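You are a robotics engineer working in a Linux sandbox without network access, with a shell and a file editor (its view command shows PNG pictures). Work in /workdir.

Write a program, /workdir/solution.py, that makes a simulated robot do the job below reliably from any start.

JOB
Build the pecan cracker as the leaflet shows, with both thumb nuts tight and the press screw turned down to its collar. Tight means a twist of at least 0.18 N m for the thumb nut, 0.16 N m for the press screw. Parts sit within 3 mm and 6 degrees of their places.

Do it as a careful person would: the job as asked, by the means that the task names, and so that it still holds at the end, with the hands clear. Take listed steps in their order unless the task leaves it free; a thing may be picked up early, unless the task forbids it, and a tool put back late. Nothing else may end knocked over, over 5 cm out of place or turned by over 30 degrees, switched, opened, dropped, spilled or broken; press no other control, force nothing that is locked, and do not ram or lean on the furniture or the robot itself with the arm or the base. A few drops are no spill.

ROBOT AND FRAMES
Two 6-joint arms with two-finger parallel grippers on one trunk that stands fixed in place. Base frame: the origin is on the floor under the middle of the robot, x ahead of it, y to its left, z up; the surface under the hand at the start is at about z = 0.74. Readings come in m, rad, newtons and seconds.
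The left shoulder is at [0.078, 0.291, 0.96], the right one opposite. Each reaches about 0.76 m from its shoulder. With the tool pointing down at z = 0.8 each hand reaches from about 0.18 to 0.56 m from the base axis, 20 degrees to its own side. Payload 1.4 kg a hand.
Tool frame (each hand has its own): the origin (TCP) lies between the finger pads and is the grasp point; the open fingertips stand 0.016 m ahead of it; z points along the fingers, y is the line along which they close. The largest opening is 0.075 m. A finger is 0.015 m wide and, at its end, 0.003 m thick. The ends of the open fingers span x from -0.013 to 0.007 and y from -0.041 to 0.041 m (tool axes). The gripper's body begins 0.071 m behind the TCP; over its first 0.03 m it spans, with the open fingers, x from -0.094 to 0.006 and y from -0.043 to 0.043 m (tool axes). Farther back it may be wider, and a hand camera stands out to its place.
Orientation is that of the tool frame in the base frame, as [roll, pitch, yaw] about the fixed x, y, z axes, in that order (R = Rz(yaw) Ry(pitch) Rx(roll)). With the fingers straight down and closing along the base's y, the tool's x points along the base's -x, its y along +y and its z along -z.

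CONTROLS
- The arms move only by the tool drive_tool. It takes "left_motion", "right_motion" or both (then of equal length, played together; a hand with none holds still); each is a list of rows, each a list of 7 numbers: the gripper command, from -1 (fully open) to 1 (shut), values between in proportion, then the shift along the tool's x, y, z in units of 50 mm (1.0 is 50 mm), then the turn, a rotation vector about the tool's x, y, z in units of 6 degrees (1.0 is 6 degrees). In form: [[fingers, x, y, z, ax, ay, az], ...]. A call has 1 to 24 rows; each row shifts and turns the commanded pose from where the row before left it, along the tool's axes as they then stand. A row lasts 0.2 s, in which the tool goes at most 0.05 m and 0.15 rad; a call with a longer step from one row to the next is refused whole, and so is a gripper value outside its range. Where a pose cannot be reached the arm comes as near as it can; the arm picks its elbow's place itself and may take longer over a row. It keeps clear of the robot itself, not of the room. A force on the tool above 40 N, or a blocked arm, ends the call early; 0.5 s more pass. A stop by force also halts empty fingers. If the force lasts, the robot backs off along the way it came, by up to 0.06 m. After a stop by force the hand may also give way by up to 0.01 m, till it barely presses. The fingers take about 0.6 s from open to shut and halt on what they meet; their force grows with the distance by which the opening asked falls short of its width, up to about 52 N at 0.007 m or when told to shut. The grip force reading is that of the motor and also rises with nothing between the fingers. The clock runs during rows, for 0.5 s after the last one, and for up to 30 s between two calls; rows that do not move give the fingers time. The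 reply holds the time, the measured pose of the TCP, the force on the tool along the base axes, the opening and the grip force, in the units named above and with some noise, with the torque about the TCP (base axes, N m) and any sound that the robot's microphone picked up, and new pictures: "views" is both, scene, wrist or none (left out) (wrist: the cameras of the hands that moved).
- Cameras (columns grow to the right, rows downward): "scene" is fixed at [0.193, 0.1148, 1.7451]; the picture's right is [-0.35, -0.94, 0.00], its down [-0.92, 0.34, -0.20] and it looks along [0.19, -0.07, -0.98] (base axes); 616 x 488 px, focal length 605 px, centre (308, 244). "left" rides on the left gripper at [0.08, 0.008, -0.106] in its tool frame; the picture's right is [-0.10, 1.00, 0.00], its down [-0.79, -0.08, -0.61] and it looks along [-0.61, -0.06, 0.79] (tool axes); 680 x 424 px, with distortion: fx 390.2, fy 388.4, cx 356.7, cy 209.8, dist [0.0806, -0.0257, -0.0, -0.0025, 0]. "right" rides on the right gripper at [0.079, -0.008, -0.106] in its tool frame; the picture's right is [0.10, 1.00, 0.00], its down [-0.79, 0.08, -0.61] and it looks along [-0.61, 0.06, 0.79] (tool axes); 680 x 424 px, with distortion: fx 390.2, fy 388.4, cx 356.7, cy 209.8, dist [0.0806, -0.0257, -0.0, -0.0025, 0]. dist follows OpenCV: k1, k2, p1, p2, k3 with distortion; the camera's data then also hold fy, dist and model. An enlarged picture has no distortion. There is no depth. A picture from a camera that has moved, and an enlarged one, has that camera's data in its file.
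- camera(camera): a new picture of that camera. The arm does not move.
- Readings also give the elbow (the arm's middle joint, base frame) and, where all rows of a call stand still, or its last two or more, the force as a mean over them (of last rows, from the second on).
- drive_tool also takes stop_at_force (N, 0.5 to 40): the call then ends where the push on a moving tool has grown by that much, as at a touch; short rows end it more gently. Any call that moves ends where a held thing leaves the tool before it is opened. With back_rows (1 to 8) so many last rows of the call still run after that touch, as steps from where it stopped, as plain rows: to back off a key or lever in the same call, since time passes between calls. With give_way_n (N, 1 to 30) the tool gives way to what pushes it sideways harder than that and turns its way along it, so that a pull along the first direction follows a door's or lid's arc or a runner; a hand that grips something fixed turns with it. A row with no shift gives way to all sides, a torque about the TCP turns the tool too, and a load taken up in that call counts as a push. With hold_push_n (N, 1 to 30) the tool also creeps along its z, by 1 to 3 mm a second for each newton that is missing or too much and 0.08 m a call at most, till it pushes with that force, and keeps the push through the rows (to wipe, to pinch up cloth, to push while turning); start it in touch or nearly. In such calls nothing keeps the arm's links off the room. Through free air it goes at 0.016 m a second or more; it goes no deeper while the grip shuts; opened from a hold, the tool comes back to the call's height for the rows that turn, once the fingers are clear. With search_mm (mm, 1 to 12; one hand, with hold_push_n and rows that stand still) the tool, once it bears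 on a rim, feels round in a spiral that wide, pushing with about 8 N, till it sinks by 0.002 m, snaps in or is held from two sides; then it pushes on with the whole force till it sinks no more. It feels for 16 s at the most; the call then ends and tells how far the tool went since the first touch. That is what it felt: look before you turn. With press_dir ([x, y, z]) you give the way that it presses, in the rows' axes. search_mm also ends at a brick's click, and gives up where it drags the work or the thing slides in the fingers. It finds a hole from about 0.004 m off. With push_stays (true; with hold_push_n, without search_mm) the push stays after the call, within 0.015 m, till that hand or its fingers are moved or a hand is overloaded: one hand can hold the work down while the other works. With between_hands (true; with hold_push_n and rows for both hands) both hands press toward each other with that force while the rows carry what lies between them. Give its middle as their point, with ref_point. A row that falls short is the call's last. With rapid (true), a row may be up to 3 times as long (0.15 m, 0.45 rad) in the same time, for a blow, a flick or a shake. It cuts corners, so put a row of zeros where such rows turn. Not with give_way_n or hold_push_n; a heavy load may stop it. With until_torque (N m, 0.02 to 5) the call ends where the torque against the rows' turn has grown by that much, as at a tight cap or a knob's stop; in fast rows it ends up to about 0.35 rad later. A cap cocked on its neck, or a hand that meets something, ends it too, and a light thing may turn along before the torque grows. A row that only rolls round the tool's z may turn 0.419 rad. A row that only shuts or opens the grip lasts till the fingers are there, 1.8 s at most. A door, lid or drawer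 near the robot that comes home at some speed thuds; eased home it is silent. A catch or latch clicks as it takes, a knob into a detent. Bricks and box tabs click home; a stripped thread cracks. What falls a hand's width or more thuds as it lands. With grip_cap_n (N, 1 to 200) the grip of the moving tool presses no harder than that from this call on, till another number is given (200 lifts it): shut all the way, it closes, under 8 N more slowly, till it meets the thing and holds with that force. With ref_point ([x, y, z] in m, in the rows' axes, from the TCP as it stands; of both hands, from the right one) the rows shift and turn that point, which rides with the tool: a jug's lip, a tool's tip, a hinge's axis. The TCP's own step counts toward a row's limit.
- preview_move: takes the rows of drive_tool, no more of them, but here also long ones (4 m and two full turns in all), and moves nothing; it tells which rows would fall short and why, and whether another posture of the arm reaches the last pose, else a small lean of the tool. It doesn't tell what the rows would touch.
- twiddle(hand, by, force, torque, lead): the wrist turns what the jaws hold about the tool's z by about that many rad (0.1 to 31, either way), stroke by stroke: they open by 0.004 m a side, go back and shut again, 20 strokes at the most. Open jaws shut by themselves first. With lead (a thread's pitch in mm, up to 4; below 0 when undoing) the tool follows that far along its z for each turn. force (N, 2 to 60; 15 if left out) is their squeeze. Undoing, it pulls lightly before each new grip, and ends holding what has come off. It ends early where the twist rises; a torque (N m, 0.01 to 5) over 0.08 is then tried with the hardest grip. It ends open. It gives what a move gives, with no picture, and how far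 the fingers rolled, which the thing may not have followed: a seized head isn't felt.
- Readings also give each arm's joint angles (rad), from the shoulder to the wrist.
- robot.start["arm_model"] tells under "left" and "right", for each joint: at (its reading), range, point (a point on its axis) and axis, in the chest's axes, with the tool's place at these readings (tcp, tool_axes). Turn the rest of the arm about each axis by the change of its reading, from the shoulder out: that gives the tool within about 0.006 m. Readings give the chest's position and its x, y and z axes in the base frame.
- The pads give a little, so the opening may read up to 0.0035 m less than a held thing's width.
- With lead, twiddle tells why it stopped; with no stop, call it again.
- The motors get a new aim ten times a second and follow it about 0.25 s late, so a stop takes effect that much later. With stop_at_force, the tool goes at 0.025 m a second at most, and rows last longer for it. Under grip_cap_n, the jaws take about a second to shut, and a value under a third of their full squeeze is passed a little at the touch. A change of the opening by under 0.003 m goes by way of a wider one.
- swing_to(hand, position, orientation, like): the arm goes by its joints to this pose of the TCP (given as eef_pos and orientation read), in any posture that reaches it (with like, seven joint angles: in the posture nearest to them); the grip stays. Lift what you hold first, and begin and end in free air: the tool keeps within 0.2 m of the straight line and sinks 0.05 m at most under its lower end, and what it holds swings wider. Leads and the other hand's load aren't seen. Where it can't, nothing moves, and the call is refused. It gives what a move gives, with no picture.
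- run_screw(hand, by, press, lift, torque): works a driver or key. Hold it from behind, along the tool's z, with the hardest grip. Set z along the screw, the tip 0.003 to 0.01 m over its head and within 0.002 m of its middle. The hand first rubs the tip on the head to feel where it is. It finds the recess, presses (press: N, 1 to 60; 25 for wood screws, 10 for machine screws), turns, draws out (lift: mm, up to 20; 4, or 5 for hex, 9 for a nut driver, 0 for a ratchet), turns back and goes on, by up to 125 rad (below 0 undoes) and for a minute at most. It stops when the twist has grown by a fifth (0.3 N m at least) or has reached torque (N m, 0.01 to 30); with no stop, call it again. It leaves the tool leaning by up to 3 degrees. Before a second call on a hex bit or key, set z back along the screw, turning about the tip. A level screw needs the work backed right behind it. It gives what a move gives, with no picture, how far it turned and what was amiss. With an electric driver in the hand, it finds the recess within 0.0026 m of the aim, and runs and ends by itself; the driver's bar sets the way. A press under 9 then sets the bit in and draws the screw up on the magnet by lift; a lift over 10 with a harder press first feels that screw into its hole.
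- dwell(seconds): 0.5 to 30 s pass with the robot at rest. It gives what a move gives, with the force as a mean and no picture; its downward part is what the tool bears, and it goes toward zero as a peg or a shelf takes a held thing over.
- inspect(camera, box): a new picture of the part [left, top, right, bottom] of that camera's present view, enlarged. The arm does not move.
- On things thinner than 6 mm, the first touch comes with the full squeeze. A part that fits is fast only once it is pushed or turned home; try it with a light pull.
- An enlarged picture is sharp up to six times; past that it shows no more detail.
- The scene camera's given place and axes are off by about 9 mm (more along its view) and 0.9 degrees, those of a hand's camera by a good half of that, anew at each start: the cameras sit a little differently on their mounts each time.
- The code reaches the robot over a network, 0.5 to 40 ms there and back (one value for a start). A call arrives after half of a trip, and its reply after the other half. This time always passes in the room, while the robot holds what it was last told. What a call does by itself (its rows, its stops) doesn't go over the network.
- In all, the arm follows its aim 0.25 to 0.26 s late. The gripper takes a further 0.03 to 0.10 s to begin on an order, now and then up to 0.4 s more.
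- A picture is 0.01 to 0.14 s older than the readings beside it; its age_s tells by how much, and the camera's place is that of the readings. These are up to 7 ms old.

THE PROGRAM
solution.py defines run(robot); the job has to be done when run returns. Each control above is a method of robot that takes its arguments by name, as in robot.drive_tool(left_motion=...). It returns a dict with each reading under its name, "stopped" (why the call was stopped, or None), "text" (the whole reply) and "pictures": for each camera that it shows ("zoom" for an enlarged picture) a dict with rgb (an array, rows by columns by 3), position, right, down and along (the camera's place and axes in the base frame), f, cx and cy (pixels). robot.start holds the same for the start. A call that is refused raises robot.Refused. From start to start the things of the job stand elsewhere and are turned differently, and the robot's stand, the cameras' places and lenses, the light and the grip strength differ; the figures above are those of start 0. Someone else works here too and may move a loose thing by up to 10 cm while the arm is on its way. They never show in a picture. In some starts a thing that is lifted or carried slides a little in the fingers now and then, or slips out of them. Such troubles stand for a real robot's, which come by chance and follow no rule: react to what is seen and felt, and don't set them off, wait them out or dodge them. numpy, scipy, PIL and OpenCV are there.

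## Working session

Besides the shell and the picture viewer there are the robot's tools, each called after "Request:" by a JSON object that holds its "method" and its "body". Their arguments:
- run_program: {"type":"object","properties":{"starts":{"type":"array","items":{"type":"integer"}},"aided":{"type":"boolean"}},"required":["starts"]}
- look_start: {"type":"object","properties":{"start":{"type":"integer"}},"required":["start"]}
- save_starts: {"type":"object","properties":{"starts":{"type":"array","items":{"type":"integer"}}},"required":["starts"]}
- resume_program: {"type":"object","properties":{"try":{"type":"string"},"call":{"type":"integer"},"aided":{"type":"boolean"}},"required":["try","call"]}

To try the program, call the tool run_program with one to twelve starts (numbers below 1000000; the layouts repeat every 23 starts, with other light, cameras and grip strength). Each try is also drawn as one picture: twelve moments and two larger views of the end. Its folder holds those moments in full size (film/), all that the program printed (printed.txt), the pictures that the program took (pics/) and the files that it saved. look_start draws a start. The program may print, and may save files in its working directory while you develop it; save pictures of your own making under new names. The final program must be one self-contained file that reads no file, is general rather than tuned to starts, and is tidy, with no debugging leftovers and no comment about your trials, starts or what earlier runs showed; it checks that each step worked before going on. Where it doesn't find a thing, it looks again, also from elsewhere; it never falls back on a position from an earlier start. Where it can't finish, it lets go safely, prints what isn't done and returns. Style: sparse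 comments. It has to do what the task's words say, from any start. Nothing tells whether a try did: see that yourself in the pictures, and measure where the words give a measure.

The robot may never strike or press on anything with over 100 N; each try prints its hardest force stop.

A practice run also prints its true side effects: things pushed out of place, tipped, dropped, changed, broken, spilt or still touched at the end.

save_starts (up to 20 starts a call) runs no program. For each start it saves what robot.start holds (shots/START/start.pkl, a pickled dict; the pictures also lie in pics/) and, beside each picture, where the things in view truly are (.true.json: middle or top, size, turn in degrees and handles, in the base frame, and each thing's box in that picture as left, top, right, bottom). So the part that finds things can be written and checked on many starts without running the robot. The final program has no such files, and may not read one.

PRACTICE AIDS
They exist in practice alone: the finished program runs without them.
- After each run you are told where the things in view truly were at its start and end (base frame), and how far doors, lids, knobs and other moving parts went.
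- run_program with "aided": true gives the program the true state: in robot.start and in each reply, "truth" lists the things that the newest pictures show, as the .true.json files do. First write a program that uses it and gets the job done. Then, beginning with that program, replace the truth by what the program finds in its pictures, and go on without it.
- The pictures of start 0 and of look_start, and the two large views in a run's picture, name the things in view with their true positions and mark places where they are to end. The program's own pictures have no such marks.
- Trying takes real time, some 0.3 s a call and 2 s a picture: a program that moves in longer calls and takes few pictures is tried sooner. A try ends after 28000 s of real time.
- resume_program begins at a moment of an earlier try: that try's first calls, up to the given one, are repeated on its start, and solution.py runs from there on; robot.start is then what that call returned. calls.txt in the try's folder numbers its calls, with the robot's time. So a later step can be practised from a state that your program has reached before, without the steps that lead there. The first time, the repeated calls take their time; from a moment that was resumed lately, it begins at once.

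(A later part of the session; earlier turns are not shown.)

```bash
cd /workdir/dev; cat c_arm.py
```

```text
# ---------------------------------------------------------------- what the pictures have told

class Belief:
    """A Kalman filter for the errors of joints and camera mounts, and for the base's place."""
    FIRST = {'left': 0, 'right': 33, 'scene': 66}
    BASE, TABLE = slice(72, 75), 75
    FLEX = rad([0, 3, 1, 7, 7, 0])
    PLAY = rad([0.14, 0.04, 0.0, 0.0, 0.08, 0.06])
    SLACK = rad([0.07, 0.05, 0.05, 0.06, 0.06, 0.05])

    def __init__(self):
        arm = np.r_[[0.006] * 3, rad([0.7] * 3), rad([0.8, 1, 1, 2, 2, 3]), self.SLACK, self.SLACK, self.FLEX / 2,
                    0.002, 0.002, 0.003]
        self.P = np.diag(np.r_[arm, arm, 0.009, 0.009, 0.015, rad([0.9] * 3), 1, 1, 1, 0.002] ** 2)
        self.x = np.zeros(len(self.P))
        self.x[self.TABLE] = 0.74

    def part(self, camera, k, x=None):
        """Block k of a camera's errors: mount, joint offsets, gear play, passing slack, flex, root."""
        first = self.FIRST[camera] + 6 * k
        return (self.x if x is None else x)[first:first + 6]

    @property
    def table(self):
        return self.x[self.TABLE]

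    def base(self, x=None):
        x = self.x if x is None else x
        bx, by, yaw = x[self.BASE]
        return rigid(rz(yaw), (bx, by, x[self.TABLE]))

    def place_base(self, pose):
        """Forgets where the base was, and takes a rough new place that is turned the same way round."""
        self.x[self.BASE] = *pose[:2, 3], self.x[self.BASE][2] + wrap(yaw_of(pose) - self.x[self.BASE][2], np.pi)
        self.P[self.BASE], self.P[:, self.BASE] = 0, 0
        self.P[self.BASE, self.BASE] = np.diag([0.02, 0.02, 0.15]) ** 2

    def fade_slack(self, side, moved):
        first = self.FIRST[side] + 18
        at, keep = slice(first, first + 6), np.exp(-np.abs(moved) / rad(1.0))
        self.x[at] *= keep
        self.P[at] *= keep[:, None]
        self.P[:, at] *= keep
        self.P[at, at] += np.diag((1 - keep ** 2) * self.SLACK ** 2)

    def slopes(self, f, x):
        y = f(x)
        return y, np.stack([(f(x + 1e-6 * e) - y) / 1e-6 for e in np.eye(len(x))], 1)

    def spread(self, f):
        H = self.slopes(f, self.x)[1]
        return H @ self.P @ H.T

    def learn(self, residual, noise, gate=np.inf):
        """Takes in one observation, unless it is too surprising."""
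        x = self.x
        for _ in range(3):
            r, H = self.slopes(residual, x)
            r += H @ (self.x - x)
            S = H @ self.P @ H.T + noise
            K = np.linalg.solve(S, H @ self.P).T
            x, before = self.x - K @ r, x
            if np.abs(x - before).max() < 0.003:
                break
        self.surprise = r @ np.linalg.solve(S, r)
        if self.surprise > gate:
            return False
        A = np.eye(len(x)) - K @ H
        self.x, self.P = x, A @ self.P @ A.T + K @ noise @ K.T
        return True


# ---------------------------------------------------------------- cameras and arms

class Eye:
    """The fixed camera over the table."""
    ERROR = 0.025

    def __init__(self, rig, side):
        self.rig, self.side, self.belief = rig, side, rig.belief
        self.mount = View(rig.first_picture(side)).stated

    def lens(self, x=None):
        return self.mount @ twist(self.belief.part(self.side, 0, x))

    def camera(self, x=None):
        return self.lens(x)

    def carried(self):
        return []

    def blockers(self, known):
        """What may hide things from this camera, in its frame; `known` are shapes placed in the room."""
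        back = inv(self.camera())
        return [(shape, back @ pose) for shape, pose in [*known, *self.carried()]]

    def view(self, known=()):
        view = View(self.rig.call('camera', camera=self.side)['pictures'][self.side])
        view.blockers = self.blockers(known)
        return view

    def zoom(self, view, shape, M):
        """An enlarged picture of a shape whose pose is given in the camera's frame."""
        point, radius = apply(M, shape.height / 2 * UP), max(1.3 * shape.radius + 0.006, 0.65 * shape.height)
        half = np.array([view.w / view.h, 1]) * np.clip(view.f[0] * radius / point[2], view.h / 11, view.h / 2.4)
        middle = np.clip(view.project(point), half, [view.w, view.h] - half)
        corners = [int(v) for v in np.r_[middle - half, middle + half]]
        zoom = View(self.rig.call('inspect', camera=self.side, box=corners)['pictures']['zoom'])
        zoom.blockers = view.blockers
        return zoom


class Arm(Eye):
    """One arm, steered by its true poses. It keeps track of the pose that the robot was told."""
    ERROR = 0.008
    OPENING = 0.075
    FRICTION = rad([0.45, 1.55, 0.95, 0.8, 0.8, 0.8])
    LAG = np.array([-FRICTION, FRICTION]) - rad([0, 0.3, 0.13, 0, 0, 0])
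    SCATTER = rad([0.12, 0.2, 0.3, 0.23, 0.12, 0.14])
    STIFFNESS = np.array([80, 80, 80, 10, 10, 10])
    SUBSETS = [np.flatnonzero([k >> j & 1 for j in range(6)]) for k in range(1, 64)]

    def __init__(self, rig, side):
        super().__init__(rig, side)
        start = rig.reading
        self.chain = Chain(start['arm_model'][side], rigid(np.array(start['chest axes']).T, start['chest position']))
        self.shoulder = self.chain.points[0, :2]
        self.q, self.flank, self.grip = self.joints(), np.zeros(6), -1.0
        self.aim, self.load = self.chain.fk(self.q), self.levers(self.q)
        self.mount, self.lag, self.shove = inv(self.aim) @ self.mount, self.LAG.copy(), np.full((2, 6), 0.85)
        self.holds, self.hold, self.parked = None, np.eye(4), False

    def read(self, name):
        return self.rig.reading[f'{self.side}_{name}']

    @property
    def width(self):
        return self.read('gripper_width')

    def joints(self):
        """The joint readings, refined by the finer reading of the tool's place."""
        q = np.array(self.read('joint angles'))[Chain.JOINTS]
        T = rigid(Rotation.from_euler('xyz', self.read('orientation')).as_matrix(), self.read('eef_pos'))
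        w = 1 / np.array([5e-5] * 3 + [4e-4] * 3)
        A = np.vstack([self.chain.jacobian(q) * w[:, None], np.eye(6) / 6e-4])
        return q + np.linalg.lstsq(A, np.r_[gap(T, self.chain.fk(q)) * w, np.zeros(6)], rcond=None)[0]

    def update(self):
        q = self.joints()
        moved = np.where(np.abs(q - self.q) > rad(0.04), q - self.q, 0)
        self.q, self.flank = q, np.clip(self.flank + moved / rad(0.12), -1, 1)
        self.load = self.levers(q)
        self.belief.fade_slack(self.side, moved)

    def levers(self, q):
        """By how much the hand's weight has a longer lever on each joint than usual."""
        T, axes, points = self.chain.frames(q)
        d = apply(T, [-0.044, 0, -0.12]) - points
        return axes[:, 1] * d[:, 0] - axes[:, 0] * d[:, 1] - [0, 0.4, 0.3, 0.04, 0, 0]

    def offsets(self, levers, x=None):
        return self.belief.part(self.side, 1, x) + (Belief.FLEX + self.belief.part(self.side, 4, x)) * levers

    def true_joints(self, x=None):
        play, slack = (self.belief.part(self.side, k, x) for k in (2, 3))
        return self.q + self.offsets(self.load, x) - (Belief.PLAY + play) * self.flank + slack

    def pose(self, x=None):
        return shift(*self.belief.part(self.side, 5, x)[:3]) @ self.chain.fk(self.true_joints(x))

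    def camera(self, x=None):
        return self.pose(x) @ self.lens(x)

    def carried(self):
        return [(Fingers(self.width), self.pose())] + [(self.holds, self.pose() @ self.hold)] * bool(self.holds)

    def solve(self, T, margin=0.05):
        """The joint readings at which the tool is truly at T, or None."""
        q = self.chain.ik(shift(*-self.belief.part(self.side, 5)[:3]) @ T)
        if q is None:
            return None
        q = q - self.offsets(self.levers(q))
        low, high = self.chain.limits.T
        return q if np.all((q > low + margin) & (q < high - margin)) and q[2] > 0.4 + margin else None

    def row(self, step):
        return [float(v) for v in (self.grip, *step[:3] / 0.05, *step[3:] / rad(6))]

    def drive(self, rows, **options):
        return self.rig.call('drive_tool', **{f'{self.side}_motion': rows}, **options)

    def send(self, aims, **stops):
        """Plays joint aims, one row each where the step allows it. Tells whether they were played to the end."""
        rows, poses, T, self.parked = [], [], self.aim, False
        for q in aims:
            whole = untwist(inv(T) @ self.chain.fk(q))
            n = math.ceil(max(norm(whole[:3]) / 0.049, norm(whole[3:]) / 0.149, 1e-6))
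            for k in range(n):
                step = np.r_[rot(-whole[3:] * k / n) @ whole[:3], whole[3:]] / n
                T = T @ twist(step)
                rows.append(self.row(step))
                poses.append(T)
        for i in range(0, len(rows), 24):
            reply = self.drive(rows[i:i + 24], **stops)
            self.aim = poses[i:i + 24][-1]
            if reply['stopped'] or 'out of reach' in reply['text']:
                self.anchor()
                if reply['stopped'] and not (stops and 'torque' in reply['stopped']):
                    raise Trouble(f"the {self.side} arm was {reply['stopped']}")
                return False
        return True

    def passes(self, stations):
        """Whether the robot would let the arm go by these joint positions."""
        rows, T, q = [], self.aim, self.q
        for goal in stations:
            for s in np.arange(1, 9) / 8:
                U = self.chain.fk(self.ahead(q + (goal - q) * s, np.sign(goal - q)))
                rows.append(self.row(untwist(inv(T) @ U)))
                T = U
            q = goal
        return 'every row is in reach' in self.rig.call('preview_move', **{f'{self.side}_motion': rows})['text']

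    def anchor(self):
        """Tells the robot a known pose: the one at which the arm stands."""
        self.aim = self.chain.fk(self.ahead(self.q, 0))
        self.rig.call('swing_to', hand=self.side, position=self.aim[:3, 3].tolist(),
                      orientation=Rotation.from_matrix(self.aim[:3, :3]).as_euler('xyz').tolist())

    def strain(self, q):
        """The joints' friction relative to the usual; the shoulder's grows with the arm's reach."""
        return np.r_[1, norm(self.chain.fk(q)[:2, 3] - self.shoulder) / 0.4, 1, 1, 1, 1]

    def ahead(self, q, way):
        """The aims at which the joints reach q against friction, when they move in the given ways."""
        return q + self.strain(q) * (self.lag.mean(0) + way * (self.lag[1] - self.lag[0]) / 2)

    def follow(self, path, press=0.0, **stops):
        """Runs along joint positions, leading each joint by its friction and by the press that is wanted."""
        aims, behind, band = [], self.q, rad(0.15)
        for q in path:
            behind = np.clip(behind, q - band, q + band)
            way, bend = (q - behind) / band, -press * self.chain.jacobian(q)[2] / self.STIFFNESS
            if not aims:
                aims.append(self.ahead(self.q, 0.6 * way) + bend)
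            aims.append(self.ahead(q, way) + bend)
        return self.send(aims + aims[-1:], **stops)

    def trace(self, poses, press=0.0, **stops):
        path = [self.solve(T, 0.01) for T in poses]
        if any(q is None for q in path):
            raise Trouble(f'the way is out of reach of the {self.side} arm')
        return self.follow(path, press, **stops)

    def glide(self, goal, step=0.02, start=None, press=0.0):
        """Moves the tool in a straight line."""
        start = self.pose() if start is None else start
        way = gap(goal, start)
        n = math.ceil(max(norm(way[:3]) / step, norm(way[3:]) / min(0.12, 8 * step), 1))
        self.trace([rigid(rot(way[3:] * s) @ start[:3, :3], start[:3, 3] + way[:3] * s)
                    for s in np.arange(1, n + 1) / n], press)

    def swing(self, *stations):
        """Moves by the joints from station to station, without sagging between them."""
        path, start = [], self.q
        for goal in stations:
            n = math.ceil(np.abs((goal - start) / [0.08, 0.08, 0.1, 0.1, 0.1, 0.1]).max()) + 3
            low, high = (self.chain.fk(q)[2, 3] for q in (start, goal))
            for s in (1 - np.cos(np.pi * np.arange(1, n + 1) / n)) / 2:
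                q = start + (goal - start) * s
                q[1] += max(low + (high - low) * s - self.chain.fk(q)[2, 3], 0) / self.chain.jacobian(q)[2, 1]
                path.append(q)
            start, leg = goal, goal - start
        if self.follow(path):
            short = np.clip((start - self.q) / self.strain(start), -rad(0.5), rad(0.5))
            for j in np.flatnonzero(np.abs(leg) > rad(4)):
                self.lag[int(leg[j] > 0), j] += 0.2 * short[j]

    def nudge(self, change):
        """A small step of some joints; the aim shakes so that they do not stick."""
        way, q = np.sign(change), self.q
        which = (way > 0).astype(int), np.arange(6)
        push = way * self.shove[which]
        if not self.send([self.ahead(q, 0.7 * push)] + [self.ahead(q + change, k * push) for k in (1.3, 0.7, 1.3, 0.7, 0.7)]):
            return False
        moved = (self.q - q) * way
        more = 0.6 * (np.abs(change) - moved) / self.FRICTION + 0.1 * (moved < np.minimum(rad(0.1), np.abs(change) / 2))
        self.shove[which] = np.clip(self.shove[which] + np.clip(more, -0.3, 0.4), 0.4, 1.7)
        return True

    def settle(self, goal, point=(0, 0, 0), slack=(0.0005, 0.001, 0.012, 0.012), tries=8):
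        """Brings a point of the tool to its place, within a slack across, in height, in tilt and in turn."""
        across, height, tilt, turn = slack
        self.shove += 0.2 * (0.85 - self.shove)
        for left in range(tries, -1, -1):
            here = self.pose() @ shift(*point)
            J = self.chain.jacobian(self.true_joints(), here[:3, 3])
            W = np.eye(6)
            W[:2, 2] = -J[:2, 1] / J[2, 1]
            W /= np.array([across, across, height, tilt, tilt, turn])[:, None]
            miss, J = W @ gap(goal @ shift(*point), here), W @ J
            if norm(miss) < 1.2 or not left:
                return norm(miss)
            options = []
            for joints in self.SUBSETS:
                change = np.zeros(6)
                change[joints] = np.linalg.lstsq(J[:, joints], miss, rcond=None)[0]
                scatter = np.sum((J * self.SCATTER)[:, joints] ** 2)
                options.append((np.sum((miss - J @ change) ** 2) + 0.35 * scatter, change))
            cost, change = min(options, key=lambda o: o[0])
            if cost > 0.7 * miss @ miss:
                return norm(miss)
            taken_up = (Belief.PLAY + self.belief.part(self.side, 2)) * (np.sign(change) - self.flank)
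            if not self.nudge(np.where(change != 0, change + taken_up, 0)):
                return norm(miss)

    def hover(self, goal, height):
        """The pose from which the shoulder alone lowers the tool to `goal`."""
        way = self.chain.jacobian(self.true_joints(), goal[:3, 3])[:, 1]
        way *= height / way[2]
        return rigid(rot(way[3:]) @ goal[:3, :3], goal[:3, 3] + way[:3])

    def sink(self, by):
        change = np.eye(6)[1] * -by / self.chain.jacobian(self.q)[2, 1]
        self.follow([self.q + change * s for s in np.arange(1, 6) / 5])

    def feel_way_in(self):
        """Lets the robot press down and feel round, for a part that has caught on an edge."""
        self.anchor()
        self.drive([self.row(np.zeros(6))] * 4, hold_push_n=10, search_mm=3, press_dir=(-self.pose()[2, :3]).tolist())
        self.anchor()

    def fingers(self, width, force=200):
        self.grip = float(np.clip(1 - 2 * width / self.OPENING, -1, 1))
        reply = self.drive([self.row(np.zeros(6))] * (2 if width else 4), grip_cap_n=force)
        if reply['stopped'] or 'out of reach' in reply['text']:
            self.anchor()

    def learn_fingers(self, views):
        def expected(x=None):
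            return views[0].project(apply(inv(self.lens(x)), Fingers.tips(self.width)))
        tips = fingertips(views, expected())
        return tips is not None and self.belief.learn(lambda x: (expected(x) - tips).ravel(), 0.4 * np.eye(4), 25)


class Rig:
    def __init__(self, robot):
        self.robot, self.reading, self.belief = robot, dict(robot.start), Belief()
        self.arms = {}
        self.scene = Eye(self, 'scene')
        self.arms = {side: Arm(self, side) for side in ('left', 'right')}

    def call(self, name, **arguments):
        reply = getattr(self.robot, name)(**arguments)
        self.reading.update(reply)
        for arm in self.arms.values():
            arm.update()
        return reply

    def first_picture(self, camera):
        return self.robot.start['pictures'].get(camera) or self.call('camera', camera=camera)['pictures'][camera]
```

```bash
cd /workdir/dev; cat d_plan.py
```

```text
# ---------------------------------------------------------------- the room and the choice of grips

@dataclass(eq=False)
class Thing:
    shape: type
    pose: np.ndarray
    eye: Eye = None

    @property
    def error(self):
        return self.eye.ERROR


class Trunk:
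    """The robot's own deck and shoulder, about the point under a shoulder."""
    solids = [box(0.25, 0.8, 0.7, 0.858, -0.145), can(0.06, 0.86, 1.0)]


def hand_balls(width):
    """Balls (x, y, z, radius) that cover the hand and its camera, in the tool's frame."""
    balls = [(0.087, 0, -0.114, 0.017)] + [(-0.044, 0, z, 0.034) for z in (-0.12, -0.16, -0.2)]
    for z, front in ((0.016, -0.007), (0.005, -0.018), (-0.01, -0.035), (-0.025, -0.06), (-0.04, -0.085),
                     (-0.057, -0.094), (-0.09, -0.094)):
        outer = width / 2 + min(0.009 - 0.316 * z, 0.028)
        across = np.linspace(0, outer, 5) if z == -0.057 else (width / 2, outer)
        balls += [(x, s * y, z, 0) for x in np.linspace(front, 0.0065, 2 + int(-front / 0.012)) for y in across for s in (-1, 1)]
    return np.array(balls)


class Room:
    """What stands where. Fitted parts are kept in the base's frame, loose things in the room's."""
    XS, YS = np.arange(0.46, 0.8, 0.01), np.arange(-0.5, 0.6, 0.01)

    def __init__(self, belief):
        self.belief, self.loose, self.fitted, self.has_base = belief, [], [], False
        self.bare = self.pale = np.zeros((len(self.YS), len(self.XS)), bool)
        self.wall = np.full(len(self.YS), 2.0)

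    def parts(self, without=None):
        return [(t.shape, self.belief.base() @ t.pose) for t in self.fitted if t is not without]

    def cracker(self, without=None):
        return [(Base, self.belief.base())] * self.has_base + self.parts(without)

    def standing(self, without=None):
        return self.cracker(without) + [(t.shape, t.pose) for t in self.loose if t is not without]

    def around(self, arm, without=None):
        return self.standing(without) + [(Trunk, shift(*arm.shoulder))]

    def hides(self, arm, T, point, without=None):
        """Whether something stands between a point and the camera of a hand at T."""
        lens = apply(T, arm.mount[:3, 3])
        return any(crosses(apply(inv(pose), [point + 0.25 * (lens - point)]), apply(inv(pose), lens), solid, 0.01)[0]
                   for shape, pose in self.around(arm, without) for solid in shape.solids)

    def top(self):
        return max([self.belief.table + Base.height] + [pose[2, 3] + shape.height for shape, pose in self.standing()])

    def all(self, shape):
        return [t for t in self.loose if t.shape is shape]

    def seated(self, shape, x):
        return next((t for t in self.fitted if t.shape is shape and abs(t.pose[0, 3] - x) < 0.01), None)

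    def enter(self, thing):
        """Notes a thing, in place of what was thought to be there and of its own older sightings."""
        self.loose = [t for t in self.loose if norm(t.pose[:2, 3] - thing.pose[:2, 3]) > 0.015 + t.error]
        same = self.all(thing.shape)
        if len(same) >= (2 - sum(t.shape is Nut for t in self.fitted) if thing.shape is Nut else 1) and same:
            self.loose.remove(min(same, key=lambda t: norm(t.pose[:2, 3] - thing.pose[:2, 3])))
        self.loose.append(thing)

    def explains(self, shapes, guess, error):
        """Whether a suspect is just a thing that is known as well or better, or a piece of one."""
        for shape, pose, known in [(Base, self.belief.base(), 0)] * self.has_base + [(t.shape, t.pose, t.error) for t in self.loose]:
            P = apply(inv(pose), guess[:3, 3]) * [1, 1, 0]
            if shape in shapes and known <= error and norm(P) < 0.6 * shape.radius + error / 2:
                return True
            if shape in (Base, Bridge) and shape not in shapes and distance(P[None], shape.solids[0])[0] < 0:
                return True
        return False

    def note_ground(self, colours):
        """Far table that shows paper and never wood lies behind the foot of the leaflet."""
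        cells = np.stack(np.broadcast_arrays(self.XS, self.YS[:, None], colours.table), -1)
        self.bare, self.pale = self.bare | colours.at(colours.wood, cells), self.pale | colours.at(colours.pale, cells)
        covered = grow(opened(self.pale & ~self.bare, 3), 3)
        self.wall = np.where(covered.any(1), self.XS[covered.argmax(1)], 2.0)

    def crowding(self, arm, T, balls, without=None):
        """A cost for how near the hand comes to anything; infinite where it would touch."""
        X, cost = apply(T, balls[:, :3]), 2.0 * self.hides(arm, T, T[:3, 3], without)
        for shape, pose in self.around(arm, without):
            if shape is Trunk or norm(pose[:2, 3] - T[:2, 3]) < 0.17 + shape.radius:
                P = apply(inv(pose), X)
                for solid in shape.solids:
                    free = np.min(distance(P, solid) - balls[:, 3])
                    if free < 0.001:
                        return np.inf
                    cost += (0.018 / (free + 0.005)) ** 2
        face = np.interp(X[:, 1], self.YS, self.wall) + 0.36 * (X[:, 2] - self.belief.table)
        return cost + min(max(np.max(X[:, 0] + balls[:, 3] - face) + 0.02, 0) / 0.012, 3) ** 2

    def free_spots(self):
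        """Places on the table where a part can be put down; first those that are roomy and between the arms."""
        def merit(spot):
            return min(0.11, *(norm(spot[:2] - pose[:2, 3]) - shape.radius for shape, pose in self.standing())) - 0.2 * abs(spot[1])
        spots = [np.array([x, y, self.belief.table]) for x in (0.3, 0.34, 0.38, 0.42) for y in np.arange(-0.18, 0.33, 0.04)]
        return sorted(spots, key=merit, reverse=True)


def bearing(arm, point):
    return math.atan2(point[1] - arm.shoulder[1], point[0] - arm.shoulder[0])


def grip_pose(shape, pose, heading, pitch):
    """The tool's pose when it holds an upright part."""
    R = hand_axes(heading, pitch)
    low = max(-(R @ [x, 0, 0.007])[2] for x in (-0.007, 0.0065))
    return rigid(R, pose[:3, 3] + (shape.HOLD + low) * UP - R @ [0, 0, 0.009])


def raised(arm, T, z, reach=np.inf):
    """T lifted to a height and drawn in to a reach, leaning as little as need be."""
    way, out = bearing(arm, T[:3, 3]), min(norm(T[:2, 3] - arm.shoulder), reach)
    place = np.r_[arm.shoulder + out * rz(way)[:2, 0], max(z, T[2, 3])]
    for lean in sorted(np.arange(-0.6, 0.9, 0.05), key=abs):
        U = rigid(rot(-lean * rz(way)[:, 1]) @ T[:3, :3], place)
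        if arm.solve(U) is not None:
            return U
    raise Trouble(f'the {arm.side} arm cannot rise there')


def looking(arm, point, R, height):
    """A pose with the given axes whose camera, `height` over a point, sees it below the fingertips."""
    ray = R @ arm.lens()[:3, :3] @ [0, -0.26, 1]
    return rigid(R, point + ray * height / min(ray[2], -0.35) - R @ arm.lens()[:3, 3])


@dataclass
class Grip:
    cost: float
    arm: Arm
    pitch: float
    take: float
    put: float
    sweep: float = 0.0


class Planner:
    """Chooses the arm and the hand's pitch and headings, for carrying a part and for turning it."""
    STEP = rad(10)
    PITCHES = rad([14, 7, 0, -8, 21, 28, 35, 41])

    def __init__(self, scout):
        self.scout, self.arms, self.room = scout, scout.arms, scout.room

    def cost(self, arm, thing, pose, heading, pitch, balls):
        T = grip_pose(thing.shape, pose, heading, pitch)
        q = arm.solve(T, 0.1)
        if q is None or arm.solve(shift(z=0.04) @ T, 0.06) is None:
            return np.inf
        spare = np.r_[q - arm.chain.limits[:, 0], arm.chain.limits[:, 1] - q, q[2] - 0.4].min()
        return (self.room.crowding(arm, T, balls, thing) + (0.12 / spare) ** 2
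                + 0.15 * wrap(heading - bearing(arm, pose[:3, 3])) ** 2)

    def lean(self, pitch):
        off = pitch - self.PITCHES[0]
        return 4 * off ** 2 + 60 * max(off, 0) ** 4

    def round(self, arm, pose):
        return bearing(arm, pose[:3, 3]) + self.STEP * np.arange(-11, 12)

    def sweeps(self, arm, thing, pose, pitch):
        """The arcs over which the hand can turn a threaded part: cost, first heading and angle."""
        balls, headings = hand_balls(thing.shape.OPEN - 0.006), self.round(arm, pose)
        costs = np.array([self.cost(arm, thing, pose, h, pitch, balls) for h in headings])
        return [(costs[i - n:i + 1].max() + 3 * (18 / n - 1), headings[i], n * self.STEP)
                for n in (6, 9, 12, 15, 18) for i in range(n, len(headings))]

    def reachable(self, arm, shape, pose, pitch, *headings):
        self.scout.make_way(arm)
        poses = [grip_pose(shape, pose, h, pitch) for h in headings]
        return arm.passes([arm.solve(T) for T in (raised(arm, poses[0], self.room.top() + 0.05), *poses)])

    def best(self, grips, tests):
        """The cheapest grip that the robot's own check lets pass."""
        verdicts = {}
        for grip in sorted((g for g in grips if g.cost < np.inf), key=lambda g: g.cost):
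            for k, (shape, pose, headings) in enumerate(tests(grip)):
                key = k, grip.arm.side, grip.pitch, headings
                if key not in verdicts:
                    verdicts[key] = self.reachable(grip.arm, shape, pose, grip.pitch, *headings)
                if not verdicts[key]:
                    break
            else:
                return grip
            if len(verdicts) > 40:
                break
        return None

    def grips(self, thing, goal, threads):
        shape, grips = thing.shape, []
        wide, narrow = hand_balls(shape.OPEN), hand_balls(shape.WIDTH + 0.01)
        for arm, pitch in itertools.product(self.arms, self.PITCHES):
            headings = self.round(arm, thing.pose)
            if shape is Screw:
                headings = yaw_of(thing.pose) + shape.period * np.arange(6)
            takes = [(self.cost(arm, thing, thing.pose, h, pitch, wide) + self.lean(pitch), h) for h in headings]
            takes = [take for take in takes if take[0] < np.inf]
            if shape is Bridge:
                for (cost, h), flip in itertools.product(takes, (0, np.pi)):
                    put = h - yaw_of(thing.pose) + yaw_of(goal) + flip
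                    cost += self.cost(arm, thing, goal, put, pitch, narrow) + 1.5 * math.cos(put - yaw_of(goal)) ** 2
                    grips.append(Grip(cost, arm, pitch, h, put))
            elif takes:
                puts = self.sweeps(arm, thing, goal, pitch) if threads else [
                    (self.cost(arm, thing, goal, h, pitch, narrow), h, 0) for h in self.round(arm, goal)]
                grips += [Grip(a + b, arm, pitch, take, put, sweep) for a, take in sorted(takes)[:6] for b, put, sweep in sorted(puts)[:8]]
        return [grip for grip in grips if grip.cost < np.inf]

    def carrying(self, thing, goal, threads):
        return self.best(self.grips(thing, goal, threads),
                         lambda g: [(thing.shape, thing.pose, (g.take,)), (thing.shape, goal, (g.put, g.put - g.sweep))])

    def turning(self, thing, pose):
        grips = [Grip(cost + self.lean(pitch) + 0.5 * arm.parked, arm, pitch, first, first, sweep)
                 for arm, pitch in itertools.product(self.arms, self.PITCHES)
                 for cost, first, sweep in self.sweeps(arm, thing, pose, pitch)
                 if thing.shape is not Screw or abs(wrap(sweep, Screw.period)) < 0.01]
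        return self.best(grips, lambda g: [(thing.shape, pose, (g.put, g.put - g.sweep))])
```

```bash
cd /workdir/dev; cat e_job.py
```

```text
# ---------------------------------------------------------------- finding things

class Scout:
    """Moves the hands through free air and keeps the map of the room true."""
    STANDING = [0.01, 0.01, 0.004, 0.006, 0.006, 0.2]
    HELD = [0.003, 0.003, 0.003, 0.05, 0.05, 0.1]
    FITTED = [0.0015, 0.0015, 0.004, 0.03, 0.03, 0.2]
    GOOD = 0.55
    # Survey stations: x, y, z, heading, pitch. The right arm takes their mirror images.
    TOUR = [(0.34, 0.3, 1.02, -0.5, 0.1), (0.22, 0.3, 0.97, 0, -0.2), (0.22, 0.08, 0.97, 0, -0.2), (0.34, 0.2, 1.02, 0.5, 0.1),
            (0.42, 0.2, 1.02, -1, 0.2), (0.46, 0.1, 1.02, 0, 0.3), (0.46, 0.34, 1.02, 0, 0.3), (0.34, 0.3, 1.02, 1, 0.1)]
    # Calibration views of the base: turn, pitch, side lean.
    DANCE = [(0, 0.15, 0), (-0.6, 0.1, 0.15), (-1.2, 0, -0.2), (-0.4, -0.1, -0.2),
             (0.5, 0.25, 0.2), (1.2, 0, 0.15), (0.6, -0.1, -0.1), (0.1, 0.3, 0)]

    def __init__(self, robot):
        self.rig = Rig(robot)
        self.belief, self.arms = self.rig.belief, list(self.rig.arms.values())
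        self.room, self.calibrated = Room(self.belief), []

    def ceiling(self, arm):
        return self.room.top() + Fingers.END + 0.03 + (arm.holds.HOLD if arm.holds else 0)

    def rise(self, arm):
        if arm.pose()[2, 3] < self.ceiling(arm) - 0.008:
            arm.glide(raised(arm, arm.pose(), self.ceiling(arm)), 0.012)

    def fly(self, arm, goal):
        """Goes over everything to a pose, keeping away from the far side of the table."""
        self.rise(arm)
        z, here = self.ceiling(arm), arm.pose()
        stations = [raised(arm, T, z, 0.44) for T in (here, goal) if norm(T[:2, 3] - arm.shoulder) > 0.46
                    and abs(bearing(arm, goal[:3, 3]) - bearing(arm, here[:3, 3])) > 0.2]
        arm.swing(*(arm.solve(T) for T in (*stations, raised(arm, goal, z))))
        if goal[2, 3] < z and norm(gap(goal, arm.pose())[:2]) < 0.02:
            arm.glide(goal, 0.012)
        if norm(gap(goal, arm.pose())[:3]) > 0.025:
            raise Trouble(f'the {arm.side} arm did not get there')

    def park(self, arm):
        if not arm.parked:
            side = np.sign(arm.shoulder[1])
            self.fly(arm, rigid(hand_axes(0.8 * side), (0.22, 0.47 * side, 0.96)))
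            arm.parked = True

    def make_way(self, arm):
        for other in self.arms:
            if other is not arm:
                self.park(other)

    def travel(self, arm, goal):
        self.make_way(arm)
        self.fly(arm, goal)

    def overlook(self, arm, point, heading, without=None):
        """Brings the hand's camera to where it has a free view of a point."""
        for turn, pitch in itertools.product((heading, bearing(arm, point), 0), rad([0, 10, -10, 20, -20, 30, 40])):
            R = hand_axes(turn, pitch)
            T = looking(arm, point, R, self.ceiling(arm) + (R @ arm.mount[:3, 3])[2] - point[2])
            if arm.solve(T) is not None and not self.room.hides(arm, T, point, without):
                return self.travel(arm, T)
        raise Trouble(f'the {arm.side} hand finds no place to look from')

    def examine(self, eye, view, shapes, guesses, spans, spread):
        """Which of the shapes is near one of the guesses, and where exactly; None if none is."""
        camera = eye.camera()
        rough = [(shape, max((match(view, shape, inv(camera) @ guess, spread, (8, 6, 4, 3, 2), span, None, (shape.TURNS + 1) // 2)
                              for guess in guesses for span in spans), key=Fit.merit)) for shape in shapes]
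        best = max((fit for _, fit in rough), key=Fit.merit)
        if best.merit() > 0.2:
            shape, fit = refine(eye.zoom(view, shapes[0], best.M), rough, spread)
            if fit.merit() > self.GOOD:
                return Thing(shape, camera @ fit.M, eye)
        return None

    def identify(self, eye, view, shapes, guess, span):
        thing = self.examine(eye, view, shapes, [guess], [span], self.STANDING)
        if thing:
            thing.pose = upright(thing.pose)
        return thing

    def survey(self, eye, view=None):
        """Notes all that a camera sees."""
        room, view = self.room, view or eye.view()
        view.blockers = eye.blockers(room.parts() * room.has_base)
        colours = Colours(view, eye.camera(), self.belief.table)
        room.note_ground(colours)
        for shapes, guess in colours.suspects():
            if room.explains(shapes, guess, eye.ERROR) or Base in shapes and room.has_base:
                continue
            thing = Thing(Block, guess, eye) if Block in shapes else self.identify(eye, view, shapes, guess, 0.012)
            if thing and thing.shape is Base:
                self.belief.place_base(thing.pose)
                room.has_base = bool(self.sight(eye))
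            elif thing:
                room.enter(thing)

    def seek(self, found):
        """Looks from one place after another until `found` holds."""
        holding = [arm for arm in self.arms if arm.holds]
        if not found():
            for arm in self.arms:
                self.park(arm)
            self.survey(self.rig.scene)
        for arm, (x, y, z, heading, pitch) in itertools.product(holding or self.arms, self.TOUR):
            if not found():
                side = np.sign(arm.shoulder[1])
                self.travel(arm, rigid(hand_axes(side * heading, pitch), (x, side * y, z)))
                self.survey(arm)
        return found()

    def sight(self, eye, view=None):
        """Learns from a picture of the base. Tells whether it was where it should be; None if too little shows."""
        belief, view = self.belief, view or eye.view(self.room.parts())
        M = inv(eye.camera()) @ belief.base()
        doubt = np.sqrt(np.diag(belief.spread(lambda x: untwist(inv(M) @ inv(eye.camera(x)) @ belief.base(x)))))
        if doubt[:3].max() > 0.002:
            fit = match(view, Base, M, [0.01] * 3 + [0.05] * 3, (14, 10, 6, 4, 3, 2, 2), 3 * doubt[:2].max())
        else:
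            fit = match(view, Base, M, 4 * doubt, (4, 3, 2, 2))
        if fit.seen < 15 or fit.seen < 40 and fit.score < self.GOOD:
            return None
        noise = np.linalg.inv(fit.info + 100 * np.eye(6)) + np.diag([1e-4] * 3 + [5e-4] * 3) ** 2
        return bool(fit.score > self.GOOD
                    and belief.learn(lambda x: untwist(inv(fit.M) @ inv(eye.camera(x)) @ belief.base(x)), noise, 60))

    def watch_base(self, arm):
        """Takes a good look at the base, which may have been moved."""
        view = arm.view(self.room.parts())
        if not self.sight(arm, view):
            self.belief.place_base(self.belief.base())
            if not self.sight(arm, view):
                self.room.has_base = False
                raise Trouble('the base is not where it was')
        return view

    def calibrate(self, arm):
        """Looks at the base from several sides, to learn the errors of the joints and the camera."""
        views = []
        for turn, pitch, side in self.DANCE:
            point = apply(self.belief.base(), 0.04 * UP)
            for more in np.arange(0, 0.6, 0.1):
                R = rz(bearing(arm, point)) @ rot([0, -more, 0]) @ hand_axes(turn, pitch, side)
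                T = looking(arm, point, R, max(0.25, self.ceiling(arm) + (R @ arm.mount[:3, 3])[2] - point[2]))
                if arm.solve(T) is not None:
                    self.travel(arm, T)
                    views.append(self.watch_base(arm))
                    if len(views) > 3:
                        self.survey(arm, views[-1])
                    break
        if views:
            arm.learn_fingers(views)
        self.calibrated.append(arm)

    def get_ready(self):
        if not self.seek(lambda: self.room.has_base):
            raise Trouble('the base was not found')
        for arm in sorted(self.arms, key=lambda a: norm(a.shoulder - self.belief.base()[:2, 3])):
            if arm not in self.calibrated:
                self.calibrate(arm)


# ---------------------------------------------------------------- taking and putting down

class Porter(Scout):
    """Finds the loose parts, takes them and puts them down."""

    def __init__(self, robot):
        super().__init__(robot)
        self.planner, self.grip = Planner(self), None

    def confirm(self, arm, thing, heading):
        """Looks at a loose thing and its surroundings from above; it may have been moved."""
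        self.overlook(arm, apply(thing.pose, thing.shape.height / 2 * UP), heading, thing)
        self.room.loose.remove(thing)
        view = arm.view(self.room.cracker())
        seen = self.identify(arm, view, [Cup, Nut] if thing.shape in (Cup, Nut) else [thing.shape], thing.pose, 0.01 + thing.error)
        if seen:
            self.room.enter(seen)
        self.survey(arm, view)
        return seen if seen in self.room.all(thing.shape) else None

    def fetch(self, shape, goal):
        """Takes a part in a grip that can bring it to `goal`, if need be by way of a free spot."""
        for _ in range(5):
            if not self.seek(lambda: self.room.all(shape)):
                raise Trouble(f'the {shape.name} was not found')
            thing = min(self.room.all(shape), key=lambda t: norm(t.pose[:2, 3] - goal[:2, 3]))
            grip = min(self.planner.grips(thing, goal, shape.LEAD), key=lambda g: g.cost, default=None)
            arm = grip.arm if grip else min(self.arms, key=lambda a: norm(a.shoulder - thing.pose[:2, 3]))
            thing = self.confirm(arm, thing, grip.take if grip else bearing(arm, thing.pose[:3, 3]))
            if not thing:
                continue
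            grip = self.planner.carrying(thing, goal, shape.LEAD)
            if grip:
                return self.pick(thing, grip)
            self.relay(thing, goal)
        raise Trouble(f'no grip on the {shape.name} leads to its place')

    def relay(self, thing, goal):
        for spot in self.room.free_spots()[:8]:
            halfway = rigid(goal[:3, :3], spot)
            grip = self.planner.carrying(thing, halfway, False)
            if grip:
                self.pick(thing, grip)
                return self.put_down(grip.arm, halfway, grip.put)
        raise Trouble(f'the {thing.shape.name} is out of reach')

    def pick(self, thing, grip):
        arm, shape = grip.arm, thing.shape
        clear = shape.height - shape.HOLD + 0.012

        def tool(up):
            heading = grip.take - (wrap(grip.take - yaw_of(thing.pose), shape.period) if shape is Screw else 0)
            return shift(z=up) @ grip_pose(shape, thing.pose, heading, grip.pitch)

        def hidden(T):
            return self.room.hides(arm, T, apply(thing.pose, shape.HOLD * UP), thing)

        def look(span):
            seen = self.identify(arm, arm.view(self.room.around(arm, thing)), [shape], thing.pose, span)
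            if not seen:
                self.room.loose.remove(thing)
                raise Trouble(f'the {shape.name} is not where it was')
            thing.pose = seen.pose

        arm.fingers(shape.OPEN)
        if thing.eye is not arm or hidden(tool(clear)):
            self.overlook(arm, apply(thing.pose, shape.height / 2 * UP), grip.take, thing)
            look(0.02)
        self.travel(arm, tool(clear))
        if not hidden(tool(clear)):
            look(0.012)
        arm.settle(tool(clear), slack=(0.002, 0.004, 0.03, 0.08), tries=3)
        arm.glide(tool(0.003), 0.006)
        if not hidden(tool(0)):
            look(0)
        if arm.settle(tool(0), slack=(0.0008, 0.0008, 0.01, 0.03), tries=5) > 7:
            raise Trouble(f'the fingers do not get round the {shape.name}')
        arm.fingers(0)
        self.room.loose.remove(thing)
        arm.holds, arm.hold, self.grip = shape, inv(arm.pose()) @ thing.pose, grip
        self.check_width(arm, shape)
        arm.glide(shift(z=0.03) @ arm.pose(), 0.006)

    def check_width(self, arm, shape):
        if abs(arm.width - shape.WIDTH) > 0.006:
            arm.holds = None
            raise Trouble(f'the {shape.name} is not between the fingers')

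    def check_hold(self, arm):
        """Measures how the part sits in the fingers. Tells whether it was seen there."""
        self.check_width(arm, arm.holds)
        view, tool = arm.view(self.room.standing()), arm.pose()
        view.blockers.pop()
        slid = [tool @ rigid(rot(a * axis)) @ arm.hold for axis in np.eye(3)[1:] for a in (-0.15, 0.15)]
        seen = (self.examine(arm, view, [arm.holds], [tool @ arm.hold], [0], self.HELD)
                or self.examine(arm, view, [arm.holds], [tool @ arm.hold, *slid], [0.008], self.HELD))
        if seen:
            arm.hold = inv(tool) @ seen.pose
        return bool(seen)

    def carrying(self, arm, place, heading):
        """The tool's pose that has the held part at a place, turned as far as may be to suit a heading."""
        turn = wrap(heading - heading_of(place @ inv(arm.hold)))
        return place @ rigid(rz(round(turn / np.pi) * np.pi if arm.holds is Bridge else turn)) @ inv(arm.hold)

    def let_go(self, arm, shape):
        arm.anchor()
        arm.holds = None
        arm.fingers(shape.OPEN - 0.006)
        arm.glide(shift(z=0.03) @ arm.pose(), 0.006)

    def put_down(self, arm, place, heading):
        shape = arm.holds
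        self.travel(arm, self.carrying(arm, shift(z=0.02) @ place, heading))
        self.check_hold(arm)
        goal = self.carrying(arm, place, heading)
        arm.glide(arm.hover(goal, 0.008), 0.005)
        arm.settle(arm.hover(goal, 0.006), arm.hold[:3, 3], (0.003, 0.002, 0.008, 0.05))
        arm.sink(0.011)
        self.room.enter(Thing(shape, rigid(rz(yaw_of(arm.pose() @ arm.hold)), place[:3, 3]), arm))
        self.let_go(arm, shape)

    def set_aside(self, arm):
        """Puts the held part down on a free spot."""
        held, balls = Thing(arm.holds, arm.pose() @ arm.hold), hand_balls(arm.holds.OPEN)
        places = [(rigid(rz(yaw_of(held.pose) + heading - heading_of(arm.pose())), spot), heading)
                  for spot in self.room.free_spots()[:8] for heading in self.planner.round(arm, shift(*spot))[::2]]
        self.put_down(arm, *min(places, key=lambda p: self.planner.cost(arm, held, *p, self.grip.pitch, balls)))


# ---------------------------------------------------------------- the job

class Job(Porter):
    STEPS = [('the anvil cup in its ring', Cup, 0), ('the bridge on the posts', Bridge, 0),
             ('the first thumb nut tight', Nut, -Base.POST), ('the second thumb nut tight', Nut, Base.POST),
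             ('the press screw down to its collar', Screw, 0)]
    CLUTCH = {Nut: 30, Screw: 16}
    IDLE, TIGHT = 0.1, 0.3

    def __init__(self, robot):
        super().__init__(robot)
        self.todo = self.STEPS

    def seat(self, x, z):
        return self.belief.base() @ shift(x, 0, z)

    def height(self, arm):
        return (arm.pose() @ arm.hold)[2, 3] - self.belief.table

    def approach(self, arm, x, heading):
        self.overlook(arm, self.seat(x / 2, 0.06)[:3, 3], heading)
        self.watch_base(arm)

    def insert(self, grip, x):
        """Slides the held part onto the cracker; a threaded one is also started on its thread."""
        arm, shape = grip.arm, grip.arm.holds

        def tool(z):
            return self.carrying(arm, self.seat(x, z), grip.put)

        self.approach(arm, x, grip.put)
        if not self.check_hold(arm):
            raise Trouble(f'the {shape.name} sits badly in the hand')
        self.travel(arm, tool(shape.TOUCH + 0.02))
        if self.sight(arm) is False:
            raise Trouble('the base is not where it was')
        arm.glide(tool(shape.TOUCH + 0.007), 0.004)
        self.check_hold(arm)
        for _ in range(3):
            self.sight(arm)
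            before = arm.q
            miss = arm.settle(arm.hover(tool(shape.TOUCH), 0.004), arm.hold[:3, 3],
                              (0.0005, 0.0012, 0.01, 0.006 if shape is Bridge else 0.05), 5)
            if arm.q is before:
                break
        if miss > 4:
            raise Trouble(f'the {shape.name} does not line up')
        arm.sink(0.008)
        if self.height(arm) < shape.TOUCH - 0.0015:
            arm.glide(tool(shape.REST - 0.0015), 0.002, tool(shape.TOUCH - 0.004), press=2)
        if self.height(arm) > shape.REST + 0.002:
            arm.feel_way_in()
        self.check_width(arm, shape)
        if self.height(arm) > shape.REST + 0.002:
            raise Trouble(f'the {shape.name} does not slide home')
        seated, arm.holds = tool(shape.REST), None
        self.room.fitted.append(Thing(shape, shift(x, 0, shape.REST)))
        if shape.LEAD and not self.start_thread(arm, seated, self.seat(x, 0)[:3, 3], grip.sweep):
            arm.holds = self.room.fitted.pop().shape
            raise Trouble(f'the thread of the {shape.name} has not taken')
        self.let_go(arm, shape)

    def start_thread(self, arm, tool, pivot, sweep):
        """Turns the gripped part with a light press; a light pull then tells whether the thread has taken."""
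        turns = [spun(tool, pivot, -a) for a in np.linspace(0, sweep, math.ceil(sweep / 0.143) + 1)[1:]]
        turns = list(itertools.takewhile(lambda T: arm.solve(T, 0.03) is not None, turns)) or [tool]
        arm.trace(turns, press=4)
        before = self.height(arm)
        arm.glide(shift(z=0.007) @ turns[-1], 0.002, turns[-1])
        if self.height(arm) > before + 0.004:
            return False
        arm.glide(turns[-1], 0.002)
        return True

    def inspect(self, arm, part):
        """Where a fitted part is seen, in the base's frame; None if it does not show."""
        view = arm.view(self.room.parts())
        self.sight(arm, view)
        view.blockers = arm.blockers(self.room.cracker(part))
        seen = self.examine(arm, view, [part.shape], [self.belief.base() @ part.pose], [0, 0.006], self.FITTED)
        return inv(self.belief.base()) @ seen.pose if seen else None

    def check_seat(self, arm, part):
        """A part that is seen off its seat counts as loose again."""
        self.overlook(arm, (self.belief.base() @ part.pose)[:3, 3], self.grip.put, part)
        pose = self.inspect(arm, part)
        if pose is not None and (norm(gap(pose, part.pose)[:3]) > 0.003 or tilt_of(pose) > rad(5)):
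            self.room.fitted.remove(part)
            self.room.enter(Thing(part.shape, upright(self.belief.base() @ pose), arm))
            raise Trouble(f'the {part.shape.name} is not on its seat')

    def tighten(self, part, x):
        """Runs a threaded part down stroke by stroke, in a grip that slips before harm is done."""
        shape = part.shape
        grip = self.planner.turning(part, self.belief.base() @ part.pose)
        if not grip:
            raise Trouble(f'no hand can turn the {shape.name}')
        arm, last, near = grip.arm, grip.put - grip.sweep, False

        def tool(heading):
            return grip_pose(shape, self.belief.base() @ part.pose, heading, grip.pitch)

        def first():
            flats = yaw_of(self.belief.base() @ part.pose)
            return grip.put + 0.1 - ((grip.put + 0.1 - flats) % shape.period if shape is Screw else 0.1)

        def now():
            return last + grip.sweep / 2 + wrap(heading_of(arm.pose()) - last - grip.sweep / 2)

        def arc_to(heading):
            return [tool(h) for h in np.linspace(now(), heading, math.ceil(abs(heading - now()) / 0.143) + 1)[1:]]

        def look():
            pose = self.inspect(arm, part)
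            if pose is not None and norm(pose[:2, 3] - [x, 0]) < 0.003:
                part.pose = upright(pose)

        arm.fingers(shape.OPEN - 0.006)
        self.approach(arm, x, grip.put)
        self.travel(arm, shift(z=0.025) @ tool(first()))
        look()
        arm.glide(tool(first()), 0.005)
        for count in range(round(30 * np.pi / grip.sweep)):
            if near or count % 4 == 1:
                look()
            if count:
                arm.trace(arc_to(first()))
            arm.settle(tool(first()), slack=(0.0012, 0.0012, 0.025, 0.06), tries=3)
            arm.fingers(0, 200 if near else self.CLUTCH[shape])
            self.check_width(arm, shape)
            start = now()
            if near and self.pull_tight(arm, tool, start):
                self.let_go(arm, shape)
                return look()
            if near:
                near = False
            else:
                free = arm.trace(arc_to(last), 3 * (part.pose[2, 3] > shape.REST - 0.0005), until_torque=0.25)
                near = not free or arm.read('torque')[2] > self.IDLE + 0.13 or part.pose[2, 3] < shape.HOME
            turned = start - now()
            part.pose = part.pose @ rigid(rz(-turned), -shape.LEAD * turned / (2 * np.pi) * UP)
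            arm.anchor()
            arm.fingers(shape.OPEN - 0.006)
        raise Trouble(f'the {shape.name} does not come tight')

    def pull_tight(self, arm, tool, start):
        """Turns on in small steps until the twist is well over what is asked."""
        most = 0.0
        for step in range(1, 16):
            arm.trace([tool(start - rad(1.2) * step)])
            most = max(most, arm.read('torque')[2] - self.IDLE)
            if most > self.TIGHT or step > 4 and most < 0.08:
                break
        return most > 0.8 * self.TIGHT

    def mount(self, shape, x):
        self.get_ready()
        if not self.room.seated(shape, x):
            if not (self.grip and self.grip.arm.holds):
                self.fetch(shape, self.seat(x, shape.REST))
            self.insert(self.grip, x)
        part = self.room.seated(shape, x)
        if shape.LEAD:
            self.tighten(part, x)
            if part.pose[2, 3] > shape.HOME + 0.002:
                raise Trouble(f'the {shape.name} binds before it is down')
        else:
            self.check_seat(self.grip.arm, part)

    def recover(self, arm, keep):
        """Gets a hand back into free air; unless told to keep it, it puts down what it holds."""
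        if not arm.parked:
            arm.anchor()
            if arm.holds and arm.width < 0.6 * arm.holds.WIDTH:
                arm.holds = None
            if not arm.holds:
                arm.fingers(min(max(arm.width + 0.014, 0.04), Arm.OPENING))
            self.rise(arm)
        if arm.holds and not keep:
            self.set_aside(arm)

    def attempt(self, step, *arguments):
        try:
            step(*arguments)
        except (Trouble, self.rig.robot.Refused, np.linalg.LinAlgError) as trouble:
            print(f'Setback: {trouble}')
            return False
        return True

    def build(self):
        setbacks = 0
        while self.todo and setbacks < 6:
            if self.attempt(self.mount, *self.todo[0][1:]):
                self.todo, setbacks = self.todo[1:], 0
            else:
                setbacks += 1
                for arm in self.arms:
                    self.attempt(self.recover, arm, setbacks % 3 > 0)
        for arm in self.arms:
            self.attempt(self.park, arm)
        if self.todo:
            print('Not done: ' + ', '.join(step[0] for step in self.todo))


def run(robot):
    job = Job(robot)
    for arm in job.arms:
        arm.anchor()
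    job.build()
```

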